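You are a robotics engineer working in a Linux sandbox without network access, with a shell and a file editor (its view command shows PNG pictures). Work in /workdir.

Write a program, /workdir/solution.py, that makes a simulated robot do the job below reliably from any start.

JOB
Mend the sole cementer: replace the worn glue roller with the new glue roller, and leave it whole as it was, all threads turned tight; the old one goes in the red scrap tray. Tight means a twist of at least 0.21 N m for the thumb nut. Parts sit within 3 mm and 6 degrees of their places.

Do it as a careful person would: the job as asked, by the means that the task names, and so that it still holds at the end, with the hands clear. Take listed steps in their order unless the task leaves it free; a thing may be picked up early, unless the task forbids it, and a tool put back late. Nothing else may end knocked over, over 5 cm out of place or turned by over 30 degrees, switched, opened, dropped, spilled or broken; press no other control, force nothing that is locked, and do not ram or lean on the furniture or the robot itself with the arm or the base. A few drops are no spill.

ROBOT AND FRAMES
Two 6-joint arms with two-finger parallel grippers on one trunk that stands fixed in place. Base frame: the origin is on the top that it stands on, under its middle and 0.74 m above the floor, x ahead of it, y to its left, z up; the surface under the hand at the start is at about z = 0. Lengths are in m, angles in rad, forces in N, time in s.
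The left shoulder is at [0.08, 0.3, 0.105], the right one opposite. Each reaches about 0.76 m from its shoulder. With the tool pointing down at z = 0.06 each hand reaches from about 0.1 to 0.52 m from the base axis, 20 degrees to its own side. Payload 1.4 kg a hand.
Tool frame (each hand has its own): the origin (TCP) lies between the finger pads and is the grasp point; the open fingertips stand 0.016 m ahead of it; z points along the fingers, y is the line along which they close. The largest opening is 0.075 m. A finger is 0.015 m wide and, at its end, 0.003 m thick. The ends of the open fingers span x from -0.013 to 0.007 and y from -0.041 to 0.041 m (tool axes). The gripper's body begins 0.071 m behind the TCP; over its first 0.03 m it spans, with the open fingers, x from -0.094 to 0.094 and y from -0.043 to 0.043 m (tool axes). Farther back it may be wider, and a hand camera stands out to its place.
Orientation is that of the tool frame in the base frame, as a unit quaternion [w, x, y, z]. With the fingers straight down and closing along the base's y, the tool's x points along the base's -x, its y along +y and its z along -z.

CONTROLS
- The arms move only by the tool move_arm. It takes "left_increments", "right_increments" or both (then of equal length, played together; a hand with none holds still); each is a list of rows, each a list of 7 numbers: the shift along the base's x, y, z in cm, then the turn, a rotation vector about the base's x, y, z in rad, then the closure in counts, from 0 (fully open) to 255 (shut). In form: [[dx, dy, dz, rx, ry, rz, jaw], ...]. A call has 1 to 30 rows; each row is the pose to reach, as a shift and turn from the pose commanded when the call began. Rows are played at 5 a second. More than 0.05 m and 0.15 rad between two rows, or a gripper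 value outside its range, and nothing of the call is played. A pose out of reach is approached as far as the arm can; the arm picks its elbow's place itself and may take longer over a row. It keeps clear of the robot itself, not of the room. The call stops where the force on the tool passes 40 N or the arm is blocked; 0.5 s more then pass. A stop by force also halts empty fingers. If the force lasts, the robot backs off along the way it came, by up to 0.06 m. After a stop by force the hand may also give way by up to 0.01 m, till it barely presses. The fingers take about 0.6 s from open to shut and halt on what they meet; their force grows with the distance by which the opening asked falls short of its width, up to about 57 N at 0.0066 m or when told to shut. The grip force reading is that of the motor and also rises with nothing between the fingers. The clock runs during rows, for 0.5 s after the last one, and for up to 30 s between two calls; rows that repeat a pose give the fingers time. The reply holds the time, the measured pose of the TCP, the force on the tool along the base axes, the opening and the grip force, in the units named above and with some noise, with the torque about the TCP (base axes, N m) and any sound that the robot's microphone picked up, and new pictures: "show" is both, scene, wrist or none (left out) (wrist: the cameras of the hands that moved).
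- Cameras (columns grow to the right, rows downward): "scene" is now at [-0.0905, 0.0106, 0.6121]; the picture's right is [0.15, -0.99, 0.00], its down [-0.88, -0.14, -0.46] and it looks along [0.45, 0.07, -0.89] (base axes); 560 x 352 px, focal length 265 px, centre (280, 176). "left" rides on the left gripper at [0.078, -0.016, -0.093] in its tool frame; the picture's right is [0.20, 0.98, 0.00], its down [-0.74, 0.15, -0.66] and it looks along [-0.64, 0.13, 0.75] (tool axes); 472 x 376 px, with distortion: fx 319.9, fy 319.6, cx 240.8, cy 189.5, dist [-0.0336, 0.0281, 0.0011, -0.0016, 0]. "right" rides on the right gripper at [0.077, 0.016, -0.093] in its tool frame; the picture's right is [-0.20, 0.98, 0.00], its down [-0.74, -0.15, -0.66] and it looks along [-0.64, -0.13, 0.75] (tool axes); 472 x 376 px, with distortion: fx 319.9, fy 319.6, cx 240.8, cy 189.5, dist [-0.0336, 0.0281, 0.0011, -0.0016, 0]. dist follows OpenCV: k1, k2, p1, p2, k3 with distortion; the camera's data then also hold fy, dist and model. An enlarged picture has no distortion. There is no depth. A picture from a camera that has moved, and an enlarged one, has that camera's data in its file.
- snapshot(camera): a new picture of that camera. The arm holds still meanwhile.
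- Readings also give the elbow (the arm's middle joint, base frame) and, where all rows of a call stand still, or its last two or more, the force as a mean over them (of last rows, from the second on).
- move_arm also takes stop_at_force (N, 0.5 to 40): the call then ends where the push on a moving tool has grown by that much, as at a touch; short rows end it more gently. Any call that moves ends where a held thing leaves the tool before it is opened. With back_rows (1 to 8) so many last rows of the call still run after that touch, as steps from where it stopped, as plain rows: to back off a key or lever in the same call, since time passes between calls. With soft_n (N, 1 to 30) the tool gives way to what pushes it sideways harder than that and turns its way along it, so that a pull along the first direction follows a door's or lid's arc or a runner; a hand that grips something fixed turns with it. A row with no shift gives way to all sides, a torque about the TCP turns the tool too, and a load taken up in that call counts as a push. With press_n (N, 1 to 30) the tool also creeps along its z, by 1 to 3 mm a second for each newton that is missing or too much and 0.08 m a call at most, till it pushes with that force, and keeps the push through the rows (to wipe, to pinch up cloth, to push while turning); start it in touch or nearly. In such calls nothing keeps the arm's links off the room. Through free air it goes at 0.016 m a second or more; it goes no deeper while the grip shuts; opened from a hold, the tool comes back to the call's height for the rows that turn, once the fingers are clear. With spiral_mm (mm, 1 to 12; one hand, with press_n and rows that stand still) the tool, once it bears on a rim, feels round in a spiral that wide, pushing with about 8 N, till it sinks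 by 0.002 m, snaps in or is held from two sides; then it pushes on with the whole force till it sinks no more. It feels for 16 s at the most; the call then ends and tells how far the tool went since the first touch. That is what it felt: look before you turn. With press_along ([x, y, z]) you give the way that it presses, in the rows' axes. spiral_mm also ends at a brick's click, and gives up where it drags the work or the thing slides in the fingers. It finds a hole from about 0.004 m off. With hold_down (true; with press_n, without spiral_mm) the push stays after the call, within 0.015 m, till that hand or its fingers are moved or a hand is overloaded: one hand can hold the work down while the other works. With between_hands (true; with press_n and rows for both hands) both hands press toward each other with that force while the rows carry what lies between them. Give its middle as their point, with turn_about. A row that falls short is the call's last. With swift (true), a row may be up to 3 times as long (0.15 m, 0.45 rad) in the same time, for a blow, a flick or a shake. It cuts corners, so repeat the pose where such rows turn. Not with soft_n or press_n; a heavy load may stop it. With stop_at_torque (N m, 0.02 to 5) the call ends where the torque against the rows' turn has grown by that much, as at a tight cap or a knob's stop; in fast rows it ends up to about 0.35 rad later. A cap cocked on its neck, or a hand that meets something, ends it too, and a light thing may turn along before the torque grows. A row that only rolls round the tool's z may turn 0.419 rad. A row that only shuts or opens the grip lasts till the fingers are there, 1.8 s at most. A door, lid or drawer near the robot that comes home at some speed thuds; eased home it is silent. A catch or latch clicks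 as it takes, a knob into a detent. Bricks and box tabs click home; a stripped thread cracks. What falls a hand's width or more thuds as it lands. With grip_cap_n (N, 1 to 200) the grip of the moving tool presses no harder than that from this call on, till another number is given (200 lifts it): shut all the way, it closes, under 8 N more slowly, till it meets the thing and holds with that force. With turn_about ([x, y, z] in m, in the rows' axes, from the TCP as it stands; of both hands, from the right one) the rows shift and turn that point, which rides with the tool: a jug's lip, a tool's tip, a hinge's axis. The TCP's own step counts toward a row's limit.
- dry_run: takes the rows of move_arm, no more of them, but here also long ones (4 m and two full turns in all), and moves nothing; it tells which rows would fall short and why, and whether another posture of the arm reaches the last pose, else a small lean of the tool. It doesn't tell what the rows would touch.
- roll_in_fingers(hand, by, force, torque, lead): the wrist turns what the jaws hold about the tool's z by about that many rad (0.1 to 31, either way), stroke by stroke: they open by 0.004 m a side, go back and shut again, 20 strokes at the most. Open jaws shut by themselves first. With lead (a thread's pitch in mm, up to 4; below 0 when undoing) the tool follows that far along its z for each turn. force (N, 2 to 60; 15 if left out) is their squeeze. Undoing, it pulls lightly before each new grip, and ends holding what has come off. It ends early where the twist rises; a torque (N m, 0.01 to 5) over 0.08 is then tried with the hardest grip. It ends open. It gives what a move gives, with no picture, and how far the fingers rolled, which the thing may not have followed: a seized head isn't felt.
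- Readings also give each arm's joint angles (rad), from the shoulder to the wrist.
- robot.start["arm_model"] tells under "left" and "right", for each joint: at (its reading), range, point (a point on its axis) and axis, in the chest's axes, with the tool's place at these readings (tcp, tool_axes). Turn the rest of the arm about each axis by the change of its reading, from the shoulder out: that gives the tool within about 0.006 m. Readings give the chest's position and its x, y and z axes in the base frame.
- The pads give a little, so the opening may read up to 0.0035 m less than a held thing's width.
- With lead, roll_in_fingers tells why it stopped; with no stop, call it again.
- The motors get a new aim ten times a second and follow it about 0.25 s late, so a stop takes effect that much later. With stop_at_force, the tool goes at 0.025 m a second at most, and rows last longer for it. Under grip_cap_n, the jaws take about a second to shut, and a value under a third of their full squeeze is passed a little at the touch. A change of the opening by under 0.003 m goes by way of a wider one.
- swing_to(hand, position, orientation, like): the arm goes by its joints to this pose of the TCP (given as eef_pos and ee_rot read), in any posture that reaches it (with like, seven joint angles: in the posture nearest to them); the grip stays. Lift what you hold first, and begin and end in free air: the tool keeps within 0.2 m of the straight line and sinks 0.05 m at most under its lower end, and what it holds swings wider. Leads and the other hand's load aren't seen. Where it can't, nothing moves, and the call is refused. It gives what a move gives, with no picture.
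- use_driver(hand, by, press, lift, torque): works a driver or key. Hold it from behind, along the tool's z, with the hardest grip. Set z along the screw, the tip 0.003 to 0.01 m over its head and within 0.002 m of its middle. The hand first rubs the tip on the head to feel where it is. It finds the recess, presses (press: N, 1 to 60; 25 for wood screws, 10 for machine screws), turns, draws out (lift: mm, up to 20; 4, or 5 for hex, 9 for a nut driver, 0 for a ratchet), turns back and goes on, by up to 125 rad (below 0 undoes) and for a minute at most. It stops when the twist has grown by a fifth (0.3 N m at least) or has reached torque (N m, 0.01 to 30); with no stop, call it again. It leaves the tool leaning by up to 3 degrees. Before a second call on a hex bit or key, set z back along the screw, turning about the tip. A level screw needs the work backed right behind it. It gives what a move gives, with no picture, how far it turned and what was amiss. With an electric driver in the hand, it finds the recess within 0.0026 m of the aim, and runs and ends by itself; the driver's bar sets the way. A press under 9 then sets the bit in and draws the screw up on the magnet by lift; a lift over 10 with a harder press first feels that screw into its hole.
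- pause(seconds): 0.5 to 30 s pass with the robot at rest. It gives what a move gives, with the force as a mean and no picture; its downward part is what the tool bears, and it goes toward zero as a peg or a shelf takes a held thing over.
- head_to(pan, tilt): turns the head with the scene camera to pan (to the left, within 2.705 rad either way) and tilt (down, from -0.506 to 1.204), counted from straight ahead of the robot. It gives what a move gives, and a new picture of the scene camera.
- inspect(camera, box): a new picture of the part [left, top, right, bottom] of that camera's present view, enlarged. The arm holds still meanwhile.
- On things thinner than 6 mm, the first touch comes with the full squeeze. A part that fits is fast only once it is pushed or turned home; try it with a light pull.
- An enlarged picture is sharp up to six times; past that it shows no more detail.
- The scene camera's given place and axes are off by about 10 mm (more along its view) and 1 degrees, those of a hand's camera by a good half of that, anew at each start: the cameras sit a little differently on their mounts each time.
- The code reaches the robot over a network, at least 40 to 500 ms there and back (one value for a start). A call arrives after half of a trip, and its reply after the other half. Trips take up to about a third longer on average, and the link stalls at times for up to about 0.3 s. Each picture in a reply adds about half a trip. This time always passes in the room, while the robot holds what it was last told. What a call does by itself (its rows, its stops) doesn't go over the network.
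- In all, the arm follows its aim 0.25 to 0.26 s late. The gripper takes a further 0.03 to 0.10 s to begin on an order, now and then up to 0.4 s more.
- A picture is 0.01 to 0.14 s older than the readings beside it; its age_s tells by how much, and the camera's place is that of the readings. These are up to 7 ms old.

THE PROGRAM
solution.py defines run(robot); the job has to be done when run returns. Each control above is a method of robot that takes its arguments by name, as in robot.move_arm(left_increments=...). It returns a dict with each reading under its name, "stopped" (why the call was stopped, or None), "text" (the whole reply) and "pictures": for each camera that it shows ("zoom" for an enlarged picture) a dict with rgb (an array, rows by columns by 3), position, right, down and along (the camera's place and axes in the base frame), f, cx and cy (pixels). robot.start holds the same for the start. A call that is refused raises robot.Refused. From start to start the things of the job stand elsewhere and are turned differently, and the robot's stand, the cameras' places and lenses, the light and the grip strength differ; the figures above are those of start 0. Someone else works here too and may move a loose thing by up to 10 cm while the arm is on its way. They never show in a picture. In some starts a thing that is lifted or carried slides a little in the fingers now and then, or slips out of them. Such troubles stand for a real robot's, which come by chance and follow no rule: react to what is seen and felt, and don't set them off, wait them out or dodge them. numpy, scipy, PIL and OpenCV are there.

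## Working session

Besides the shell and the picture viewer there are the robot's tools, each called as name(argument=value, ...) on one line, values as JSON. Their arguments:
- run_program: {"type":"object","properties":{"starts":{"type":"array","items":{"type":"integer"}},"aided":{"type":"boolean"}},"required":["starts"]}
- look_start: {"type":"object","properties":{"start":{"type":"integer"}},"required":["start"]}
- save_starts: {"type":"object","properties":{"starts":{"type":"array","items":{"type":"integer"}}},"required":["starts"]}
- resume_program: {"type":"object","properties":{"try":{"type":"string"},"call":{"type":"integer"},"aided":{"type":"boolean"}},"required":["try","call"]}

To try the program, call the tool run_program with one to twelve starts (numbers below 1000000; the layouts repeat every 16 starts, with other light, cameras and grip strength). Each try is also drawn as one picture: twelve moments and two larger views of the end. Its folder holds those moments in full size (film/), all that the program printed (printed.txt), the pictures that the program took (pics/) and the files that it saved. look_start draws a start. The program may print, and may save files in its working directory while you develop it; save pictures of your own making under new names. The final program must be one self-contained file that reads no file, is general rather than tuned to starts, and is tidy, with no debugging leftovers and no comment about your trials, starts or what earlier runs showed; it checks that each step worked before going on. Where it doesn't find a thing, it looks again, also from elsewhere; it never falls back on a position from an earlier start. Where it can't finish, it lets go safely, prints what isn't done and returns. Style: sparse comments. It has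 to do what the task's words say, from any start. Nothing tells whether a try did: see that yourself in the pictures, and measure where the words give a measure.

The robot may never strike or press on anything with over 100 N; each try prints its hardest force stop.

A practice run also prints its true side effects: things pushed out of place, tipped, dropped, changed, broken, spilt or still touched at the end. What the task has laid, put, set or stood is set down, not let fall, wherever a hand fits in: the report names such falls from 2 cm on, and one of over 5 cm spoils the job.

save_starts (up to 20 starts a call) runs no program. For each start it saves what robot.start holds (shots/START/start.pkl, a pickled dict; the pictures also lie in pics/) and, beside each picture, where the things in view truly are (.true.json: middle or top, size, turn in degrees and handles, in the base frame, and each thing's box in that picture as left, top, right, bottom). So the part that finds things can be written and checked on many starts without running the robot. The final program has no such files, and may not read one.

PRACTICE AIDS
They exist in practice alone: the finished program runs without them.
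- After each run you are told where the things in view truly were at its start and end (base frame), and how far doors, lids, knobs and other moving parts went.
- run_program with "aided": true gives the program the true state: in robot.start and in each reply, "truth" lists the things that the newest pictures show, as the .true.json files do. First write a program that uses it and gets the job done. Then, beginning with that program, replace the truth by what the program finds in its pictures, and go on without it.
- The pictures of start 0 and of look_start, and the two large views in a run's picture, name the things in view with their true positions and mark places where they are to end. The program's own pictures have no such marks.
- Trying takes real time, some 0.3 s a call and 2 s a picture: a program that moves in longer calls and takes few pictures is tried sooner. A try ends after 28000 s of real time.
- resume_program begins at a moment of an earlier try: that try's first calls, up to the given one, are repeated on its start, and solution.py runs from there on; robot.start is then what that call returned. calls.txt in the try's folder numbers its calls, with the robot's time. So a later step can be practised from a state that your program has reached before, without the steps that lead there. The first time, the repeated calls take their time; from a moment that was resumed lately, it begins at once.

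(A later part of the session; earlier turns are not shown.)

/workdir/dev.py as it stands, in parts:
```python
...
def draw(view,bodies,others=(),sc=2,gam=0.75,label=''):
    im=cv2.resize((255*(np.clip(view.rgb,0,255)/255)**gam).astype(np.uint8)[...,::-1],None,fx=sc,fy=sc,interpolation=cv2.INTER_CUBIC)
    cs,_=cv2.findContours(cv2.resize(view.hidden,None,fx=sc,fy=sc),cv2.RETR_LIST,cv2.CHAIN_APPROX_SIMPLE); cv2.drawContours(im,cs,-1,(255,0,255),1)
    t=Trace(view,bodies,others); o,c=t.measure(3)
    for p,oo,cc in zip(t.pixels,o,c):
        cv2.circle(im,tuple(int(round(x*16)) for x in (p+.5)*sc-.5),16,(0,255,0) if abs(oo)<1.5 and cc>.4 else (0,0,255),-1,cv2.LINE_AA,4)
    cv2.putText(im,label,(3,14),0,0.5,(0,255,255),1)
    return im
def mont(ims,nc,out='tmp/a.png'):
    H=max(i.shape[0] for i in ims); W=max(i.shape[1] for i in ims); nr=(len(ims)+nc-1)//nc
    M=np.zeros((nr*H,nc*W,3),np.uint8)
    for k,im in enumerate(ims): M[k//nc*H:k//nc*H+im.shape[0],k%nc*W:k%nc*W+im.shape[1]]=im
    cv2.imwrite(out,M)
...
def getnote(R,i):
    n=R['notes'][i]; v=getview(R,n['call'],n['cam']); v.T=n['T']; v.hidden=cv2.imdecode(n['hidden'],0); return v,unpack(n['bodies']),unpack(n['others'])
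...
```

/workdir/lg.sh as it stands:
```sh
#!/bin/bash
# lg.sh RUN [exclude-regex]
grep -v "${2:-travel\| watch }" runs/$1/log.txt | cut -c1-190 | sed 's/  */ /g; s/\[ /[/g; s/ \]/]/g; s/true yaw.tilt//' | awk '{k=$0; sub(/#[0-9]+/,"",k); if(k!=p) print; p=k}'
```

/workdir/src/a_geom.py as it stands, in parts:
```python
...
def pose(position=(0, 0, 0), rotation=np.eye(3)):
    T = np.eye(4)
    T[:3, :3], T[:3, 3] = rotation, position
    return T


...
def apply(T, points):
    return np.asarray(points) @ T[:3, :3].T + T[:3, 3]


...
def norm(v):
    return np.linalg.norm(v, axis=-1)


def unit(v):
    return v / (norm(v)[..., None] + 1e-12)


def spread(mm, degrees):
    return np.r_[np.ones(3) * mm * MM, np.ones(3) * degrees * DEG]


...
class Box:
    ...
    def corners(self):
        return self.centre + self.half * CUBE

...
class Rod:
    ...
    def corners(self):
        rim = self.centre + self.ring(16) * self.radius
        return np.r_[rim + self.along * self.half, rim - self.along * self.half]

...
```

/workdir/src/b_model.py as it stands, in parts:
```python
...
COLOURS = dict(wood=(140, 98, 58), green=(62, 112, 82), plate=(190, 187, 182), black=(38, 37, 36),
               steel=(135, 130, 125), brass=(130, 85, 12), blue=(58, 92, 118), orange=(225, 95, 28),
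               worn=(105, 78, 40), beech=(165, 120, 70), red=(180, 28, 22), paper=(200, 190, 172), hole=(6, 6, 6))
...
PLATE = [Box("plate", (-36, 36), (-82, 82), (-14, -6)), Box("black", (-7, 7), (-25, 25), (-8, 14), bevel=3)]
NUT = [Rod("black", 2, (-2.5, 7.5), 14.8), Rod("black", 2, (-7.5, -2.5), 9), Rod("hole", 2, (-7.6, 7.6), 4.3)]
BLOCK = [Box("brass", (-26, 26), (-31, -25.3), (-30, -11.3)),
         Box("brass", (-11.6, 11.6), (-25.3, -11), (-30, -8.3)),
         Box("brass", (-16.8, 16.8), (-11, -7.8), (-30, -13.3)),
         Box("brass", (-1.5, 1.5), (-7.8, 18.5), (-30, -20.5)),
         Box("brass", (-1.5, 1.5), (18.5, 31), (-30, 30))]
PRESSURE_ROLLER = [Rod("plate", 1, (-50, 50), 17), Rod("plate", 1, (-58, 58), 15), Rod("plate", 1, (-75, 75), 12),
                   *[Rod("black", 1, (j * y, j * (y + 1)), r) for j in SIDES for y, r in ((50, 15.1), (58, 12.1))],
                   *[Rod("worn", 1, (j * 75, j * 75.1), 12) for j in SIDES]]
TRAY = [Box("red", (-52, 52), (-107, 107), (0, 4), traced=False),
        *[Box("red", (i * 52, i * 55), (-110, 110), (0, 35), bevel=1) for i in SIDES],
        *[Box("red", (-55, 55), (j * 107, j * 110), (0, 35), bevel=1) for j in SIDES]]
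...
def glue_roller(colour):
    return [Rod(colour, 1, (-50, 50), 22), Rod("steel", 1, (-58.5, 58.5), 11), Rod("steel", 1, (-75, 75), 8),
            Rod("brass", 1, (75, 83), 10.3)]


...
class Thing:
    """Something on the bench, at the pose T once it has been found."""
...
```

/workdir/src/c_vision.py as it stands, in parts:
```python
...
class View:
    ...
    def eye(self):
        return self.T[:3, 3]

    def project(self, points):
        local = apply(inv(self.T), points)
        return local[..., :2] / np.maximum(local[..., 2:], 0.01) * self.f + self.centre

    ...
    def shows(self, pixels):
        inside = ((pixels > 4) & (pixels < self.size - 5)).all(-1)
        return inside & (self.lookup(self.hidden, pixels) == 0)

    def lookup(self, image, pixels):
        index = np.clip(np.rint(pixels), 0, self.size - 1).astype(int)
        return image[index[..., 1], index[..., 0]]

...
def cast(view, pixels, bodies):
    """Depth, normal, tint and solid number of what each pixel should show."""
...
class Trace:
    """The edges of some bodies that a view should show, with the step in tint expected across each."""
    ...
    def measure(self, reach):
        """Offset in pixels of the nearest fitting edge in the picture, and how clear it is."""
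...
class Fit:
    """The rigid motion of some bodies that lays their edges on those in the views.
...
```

```bash
cd /workdir && cat > t24.py <<'EOF'
from dev import *
import scipy.linalg
A=pickle.load(open('tmp/ds2.pkl','rb'))
SH={'thumb nut':NUT,'gap block':BLOCK,'bridge plate':PLATE,'pressure roller':PRESSURE_ROLLER,'new glue roller':glue_roller('orange'),'worn glue roller':glue_roller('worn'),'scrap tray':TRAY}
COLOURS.update(worn=(105,85,55),red=(180,40,32),brass=(130,82,18))
def job(i):
    k,R,T,lab=A[i]; v,B,O=getnote(R,0); S=SH[k[0]]; th=Thing('',S)
    f=Fit([v],[(S,T)],pose(T[:3,3]),spread(1,1),O); T=f.motion@T
    t=Trace(v,[(S,T)],O); o,c=t.measure(3); good=c*(abs(o)<1.5); W=t.weight
    if W.sum()<8: return None
    ch=v.lookup(v.tint,t.pixels+2.5*t.across)-v.lookup(v.tint,t.pixels-2.5*t.across); cos=np.where(norm(t.step)>.5,(unit(ch)*t.step).sum(1),1)
    def mw(g):
        m=W@g/(W.sum()+3); H=lambda x:t.across.T@(t.across*x[:,None])
        return m,scipy.linalg.eigvalsh(H(W*g)+np.eye(2)*1,H(W)+np.eye(2)*2)[0]
    px=v.project(apply(T,th.sample)); (near,_,own,wh),(far,_,beh,_)=(cast(v,px,b) for b in([(S,T)],O))
    seen=v.shows(px)&(near<far); ob=v.lookup(v.tint,px)+[.13,0,0]; sc=np.array([.5,1,1])
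    do,db=norm((ob-own)*sc),norm((ob-beh)*sc); dif=np.clip(norm((own-beh)*sc)/.2,0,1)*seen
    c1=(dif@(do<db)+1)/(dif.sum()+2); c2=(seen&(do<.13+.35*norm(own[:,1:]))).sum()/(seen.sum()+1)
    return (*k,lab,[*mw(good),*mw(good*(cos>.3)),c1,c2,seen.mean(),W.sum(),i])
from multiprocessing import Pool
cv2.setNumThreads(1)
F=[x for x in Pool(2).map(job,range(len(A))) if x]; pickle.dump(F,open('tmp/feat.pkl','wb'))
EOF
cat > t25.py <<'EOF'
import pickle,numpy as np,sys
np.set_printoptions(precision=2,suppress=True,linewidth=220)
F=pickle.load(open('tmp/feat.pkl','rb'))
for e in sys.argv[1:]:
    print(e); allt=[];allf=[]
    for n in sorted({f[0] for f in F}):
        s='%-9s'%n[:9]
        for cam in('hand','head'):
            def val(L):
                m,w,ms,ws,c1,c2,seen,N,_=np.array([f[3] for f in F if f[:2]==(n,cam) and f[2] in L]).T; return eval(e)
            t,f=val(('true','found')),val(('false','fake')); allt+=list(t); allf+=list(f)
            s+=' | %s true %s false %s'%(cam,np.percentile(t,[0,5,50]),np.percentile(f,[50,95,100]))
        if len(sys.argv)==2: print(s)
    allt,allf=np.array(allt),np.array(allf); print('  miss 1/3/10%: thr',np.percentile(allt,[1,3,10]),'false',np.array([(allf>x).mean()*100 for x in np.percentile(allt,[1,3,10])]))
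EOF
export OMP_NUM_THREADS=1 OPENBLAS_NUM_THREADS=1; python3 t24.py; python3 t25.py m w ms ws c1 c2 "m+w" "ms+ws" "(m+w)/2*c1" "(m+w)/2*c2" "(ms+ws)/2*c2" "(m+w)/2*np.minimum(1,c2/.8)" "(ms+ws)/2*np.minimum(1,c2/.8)" "(m+w)/2*np.minimum(1,c1/.7)" "m*np.minimum(1,c2/.8)"
```

```text
m
  miss 1/3/10%: thr [0.45 0.53 0.64] false [22.93 12.33  5.18]
w
  miss 1/3/10%: thr [0.4  0.48 0.57] false [13.19  7.52  4.07]
ms
  miss 1/3/10%: thr [0.36 0.45 0.53] false [26.26 13.19  7.64]
ws
  miss 1/3/10%: thr [0.3  0.36 0.45] false [13.93 10.23  5.3 ]
c1
  miss 1/3/10%: thr [0.56 0.69 0.77] false [36.   26.14 19.98]
c2
  miss 1/3/10%: thr [0.5  0.63 0.74] false [42.79 32.92 21.21]
m+w
  miss 1/3/10%: thr [0.88 1.02 1.21] false [13.19  8.14  4.81]
ms+ws
  miss 1/3/10%: thr [0.66 0.8  0.98] false [17.51 10.6   5.55]
(m+w)/2*c1
  miss 1/3/10%: thr [0.29 0.41 0.51] false [14.06  7.4   4.19]
(m+w)/2*c2
  miss 1/3/10%: thr [0.31 0.38 0.47] false [8.75 5.43 3.82]
(ms+ws)/2*c2
  miss 1/3/10%: thr [0.28 0.3  0.39] false [8.26 6.66 4.32]
(m+w)/2*np.minimum(1,c2/.8)
  miss 1/3/10%: thr [0.38 0.46 0.56] false [8.63 5.06 3.45]
(ms+ws)/2*np.minimum(1,c2/.8)
  miss 1/3/10%: thr [0.31 0.38 0.45] false [10.36  6.54  4.19]
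(m+w)/2*np.minimum(1,c1/.7)
  miss 1/3/10%: thr [0.39 0.49 0.6 ] false [11.47  5.8   4.07]
m*np.minimum(1,c2/.8)
  miss 1/3/10%: thr [0.4  0.5  0.59] false [12.82  7.77  4.44]
```

```bash
cd /workdir && python3 t25.py "(m+w)/2*np.minimum(1,c2/.8)"; python3 t25.py c2 | head -9; cat > t26.py <<'EOF'
from dev import *
A=pickle.load(open('tmp/ds2.pkl','rb')); F=pickle.load(open('tmp/feat.pkl','rb'))
SH={'thumb nut':NUT,'gap block':BLOCK,'bridge plate':PLATE,'pressure roller':PRESSURE_ROLLER,'new glue roller':glue_roller('orange'),'worn glue roller':glue_roller('worn'),'scrap tray':TRAY}
def q(f): m,w,ms,ws,c1,c2,seen,N,_=f[3]; return eval(sys.argv[1])
t=sorted([f for f in F if f[2] in('true','found')],key=q)[:14]; f=sorted([f for f in F if f[2] not in('true','found') and f[0]!='scrap tray'],key=q)[::-1][:14]; ims=[]; S=260
for x in t+f:
    k,R,T,lab=A[x[3][-1]]; v,B,O=getnote(R,0); p=v.project(np.vstack([apply(T,s.corners()) for s in SH[k[0]]])); p=np.clip(p,0,v.size); c=(p.min(0)+p.max(0))/2; sc=S/min(np.ptp(p,axis=0).max()*1.5,500); kk=min(sc,5)
    im=cv2.warpAffine(draw(v,[(SH[k[0]],T)],O,sc=kk,gam=.6),np.array([[sc/kk,0,S/2-c[0]*sc],[0,sc/kk,S/2-c[1]*sc]]),(S,S)); cv2.putText(im,'%s m%.2f w%.2f c%.2f s%.2f n%d'%(lab[:2],*np.array(x[3])[[0,1,5,6,7]]),(3,14),0,.42,(0,255,255),1); ims.append(im)
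mont(ims,7)
EOF
python3 t26.py "(m+w)/2*np.minimum(1,c2/.8)"
```

```text
(m+w)/2*np.minimum(1,c2/.8)
bridge pl | hand true [0.87 0.9  0.92] false [0.09 0.63 0.71] | head true [0.62 0.67 0.7 ] false [0.13 0.43 0.47]
gap block | hand true [0.49 0.58 0.67] false [0.15 0.45 0.49] | head true [0.54 0.58 0.74] false [0.13 0.35 0.43]
new glue  | hand true [0.63 0.64 0.73] false [0.05 0.31 0.41] | head true [0.62 0.67 0.78] false [0.15 0.27 0.49]
pressure  | hand true [0.45 0.47 0.65] false [0.12 0.39 0.54] | head true [0.4  0.41 0.62] false [0.09 0.21 0.35]
scrap tra | hand true [0.65 0.71 0.84] false [0.69 0.87 0.9 ] | head true [0.45 0.55 0.69] false [0.25 0.46 0.61]
thumb nut | hand true [0.17 0.25 0.75] false [0.01 0.29 0.38] | head true [0.26 0.41 0.69] false [0.01 0.33 0.64]
worn glue | hand true [0.48 0.5  0.65] false [0.18 0.42 0.66] | head true [0.5  0.53 0.78] false [0.19 0.35 0.46]
  miss 1/3/10%: thr [0.38 0.46 0.56] false [8.63 5.06 3.45]
c2
bridge pl | hand true [0.91 0.97 0.99] false [0.36 0.94 0.95] | head true [0.87 0.9  0.93] false [0.36 0.79 0.83]
gap block | hand true [0.51 0.68 0.98] false [0.61 0.99 1.  ] | head true [0.6  0.81 0.96] false [0.7  0.99 1.  ]
new glue  | hand true [0.77 0.79 0.9 ] false [0.15 0.85 0.94] | head true [0.79 0.84 0.94] false [0.63 0.82 0.84]
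pressure  | hand true [0.66 0.72 0.83] false [0.5  0.84 0.9 ] | head true [0.44 0.5  0.7 ] false [0.38 0.69 0.81]
scrap tra | hand true [0.68 0.76 0.97] false [0.89 0.98 0.98] | head true [0.82 0.83 0.92] false [0.66 0.98 0.99]
thumb nut | hand true [0.37 0.48 0.87] false [0.05 0.56 0.77] | head true [0.68 0.7  0.81] false [0.02 0.73 0.78]
worn glue | hand true [0.8  0.82 0.91] false [0.62 0.87 0.98] | head true [0.66 0.74 0.87] false [0.42 0.73 0.79]
  miss 1/3/10%: thr [0.5  0.63 0.74] false [42.79 32.92 21.21]
```

View /workdir/tmp/a.png

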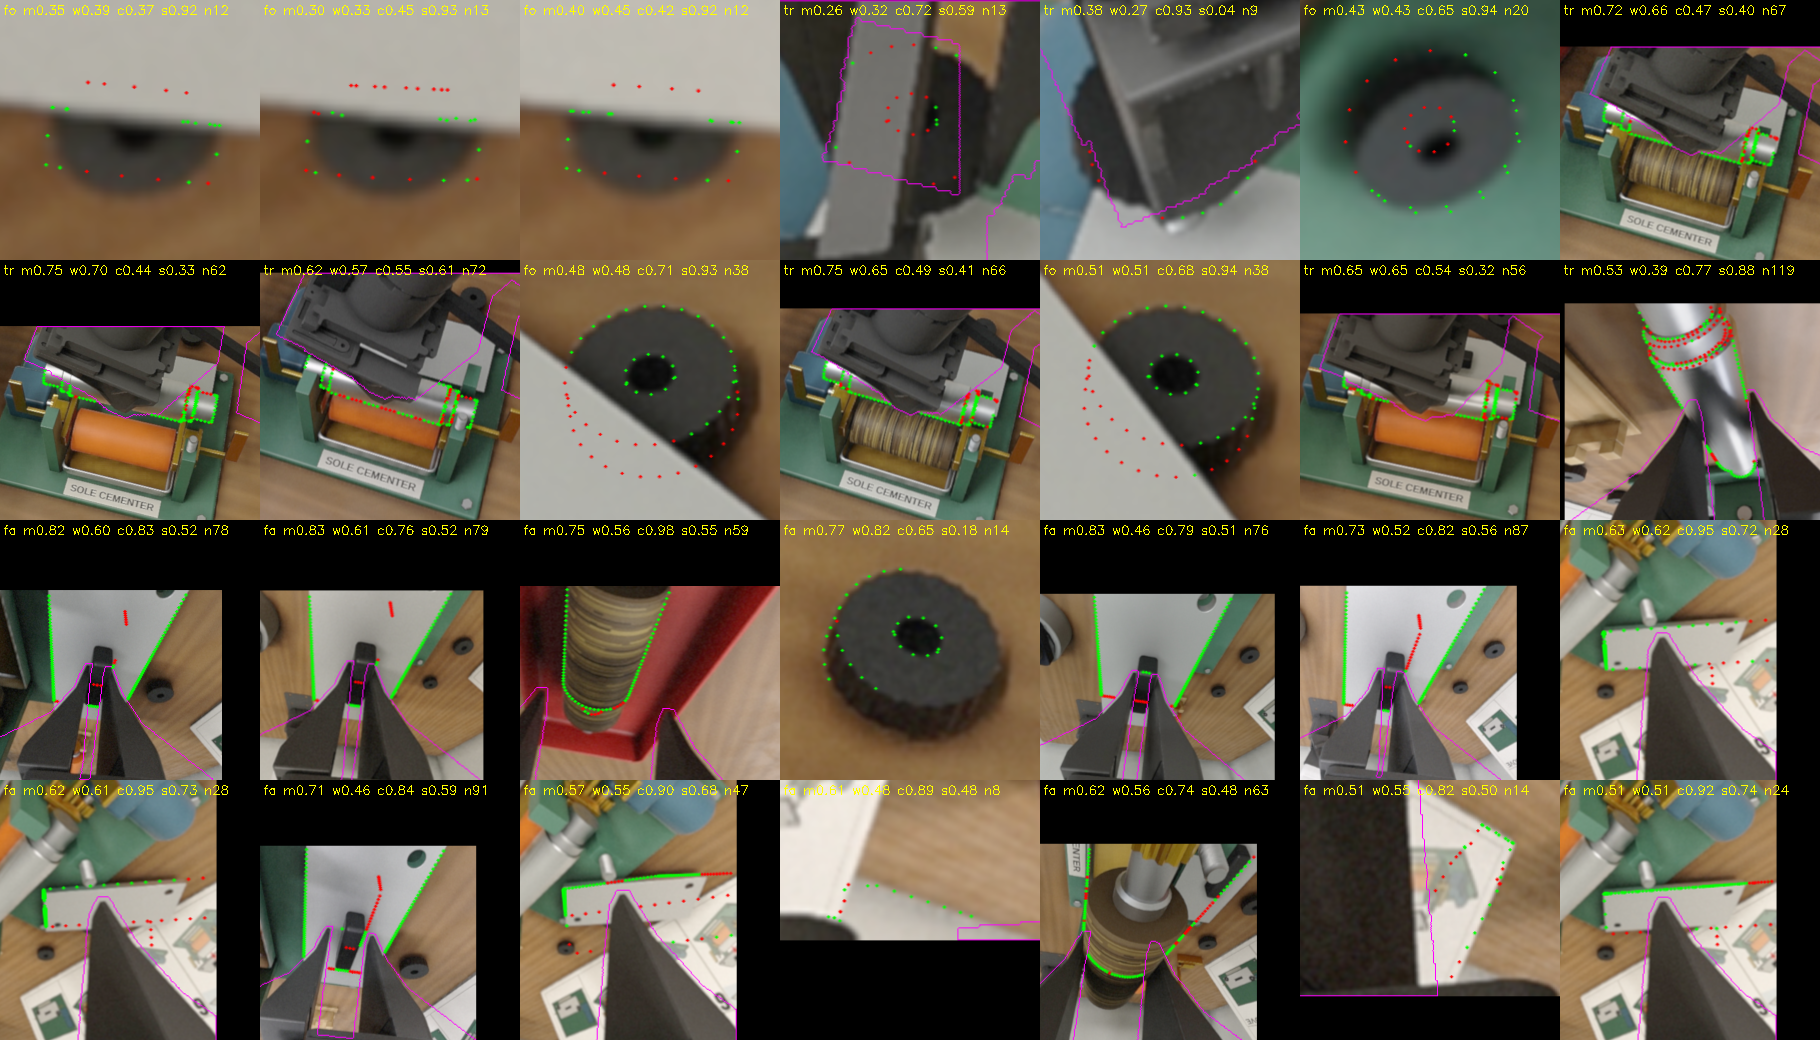

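```bash
cd /workdir && ./lg.sh 018_start202 | sed -n '/round 11 /,/round 18 /p' | grep "DROP\|TROUBLE\|plan \|room \|-----\|seized\|lift\|>>\|find.* 0\.[6-9]\|measure gap block.* 0\.[0-4]" | cut -c1-150 | head -50; grep -h "plan " runs/018_start{201,203,211}/log.txt | cut -c1-90
```

```text
[440] #181 measure gap block n=100 0.71 [-0. 0. -0. 0.1 0. 0.1]
[444] ----- fit gap block
[446] #187 measure gap block n=20 0.25 [-20.4 -43.5 4.1 1.6 6. 24.4]
[446] TROUBLE the gap block is not where it was
[457] #195 find gap block odd=1.0 0.82 [397. 150.7 27.9 0.6 -0.3 10.5]
[457] ----- fit gap block
[459] #197 measure gap block n=70 0.73 [-2. 1.9 -0.9 1.1 0.2 0.5]
[463] #201 measure gap block n=59 0.64 [-0.5 0.4 -0.2 -0.1 0.2 -0.]
[465] seized gap block 0.0026 50.7
[466] lift [-1.6 0.2 -4.8 0.2 0.6 0.] [0.5 0.8 -2.6] 0.0026
[467] lift [-0.8 0.2 -4.5 0.1 0.3 -0.1] [-1. 0.3 -3.3] 0.0026
[471] #205 measure gap block n=159 0.78 [-0.3 -0.4 -0.9 -0.7 0.3 -0.1]
[475] #208 measure gap block n=146 0.78 [0.3 0.4 0.5 -0.1 0.2 0.1]
[482] DROP 9 gap block from [175.1 154.2 147.9] width 0.0
[482] TROUBLE the gap block slipped out of the fingers
[514] #228 find gap block odd=2.1 0.69 [188. 67.6 83.2 138.8 15.5 -13.9]
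[514] ----- park gap block
[514] plan right cost 2.18 88 52 70 [-27.4 32.3 -90.6]
[522] #236 measure gap block n=113 0.72 [0.1 1.4 -0.4 0.5 -0.4 0.1]
[527] seized gap block 0.0515 51.2
[528] lift [-0.4 -2.5 -2.6 -0.5 0.2 -0.] [-1.2 -0.5 -4.5] 0.0515
[530] #238 measure gap block n=125 0.74 [-0.2 -0.3 0.6 -1.2 -0.2 0.2]
[530] room 0 0.0 -264.5631933837232
[532] #241 measure gap block n=114 0.67 [-0. 0.3 -0.6 -0.5 0.3 -0.3]
[539] #243 measure gap block n=76 0.69 [1.1 -0.9 -0.8 0.1 0.5 0.2]
[549] ----- park gap block
[549] plan right cost -0.24 532 3 21 [-0.8 72. -69.4]
[555] #256 measure gap block n=69 0.67 [0.5 -0.3 -2.5 -0.7 0.1 -0.7]
[560] seized gap block 0.0026 51.1
[561] lift [0.7 0.2 0.6 -0.3 0.5 -0.3] [3.2 -1.5 -2.4] 0.0026
[562] lift [1.7 -0.2 1. -0.2 -0.1 -0.3] [0.3 -0.4 -3.1] 0.0026
[563] #258 measure gap block n=39 0.60 [0.1 0.5 -1. 1.3 0.4 1.2]
[563] room 150 10.016675001984412 -20.133600254109393
[564] >> move_arm stopped in row 10 (right hand): the held thing left the tool; the commanded pose is now the measured one ['stopped in row 10 (right 
[564] TROUBLE the gap block slipped out of the fingers
[578] #265 find gap block odd=0.6 0.74 [372.8 -168.9 11.1 139.6 15.9 5.9]
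[578] ----- park gap block
[578] plan right cost 2.55 231 3 21 [-9.3 40. -91.2]
[587] seized gap block 0.0029 51.1
[588] lift [-0.4 0.3 -1.4 -0.1 0.5 0.1] [-0.3 -1.5 -3.7] 0.0029
[589] #273 measure gap block n=92 0.84 [0.1 -0.1 0.3 -0.3 0.5 0.1]
[589] room 60 20.133600254109417 -30.452029344714244
[590] >> move_arm stopped in row 11 (right hand): the held thing left the tool; the commanded pose is now the measured one ['stopped in row 11 (right 
[590] TROUBLE the gap block slipped out of the fingers
[604] #280 find gap block odd=0.5 0.75 [399.9 -138.8 30.6 88.5 17.5 18.7]
[604] ----- park gap block
[604] plan right cost -0.24 521 3 21 [-28.3 66.2 -69.5]
[613] seized gap block 0.0029 51.2
[614] lift [-1.9 0.4 -6.1 -0. 0.9 0.] [-1.2 -0.4 -2.7] 0.0029
[615] lift [-0.3 -0.4 -4.6 0.2 0.5 0.2] [1.5 -0.3 -2.] 0.0029
[513] plan right cost 4.24 1016 29.5 47.5 [-16.6  62.1 -76.6]
[549] plan left cost -0.54 2366 29.5 47.5 [ -1.1 -80.9 -58.7]
[624] plan right cost 1.48 142 23 41 [-45.6  46.3 -76. ]
[749] plan right cost 3.29 972 29.5 47.5 [ 67.1  18.  -71.9]
[781] plan left cost 0.36 1202 29.5 47.5 [ -0.  -72.5 -68.9]
[807] plan right cost -0.97 1446 29.5 47.5 [   0.    0. -100.]
[485] plan left cost -0.96 86 44 62 [ 24.2 -15.1 -95.8]
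[619] plan right cost 1.76 18 23 55 [ 27.1  63.6 -72.3]
[662] plan right cost -0.82 187 23 41 [   0.1   -0.1 -100. ]
```

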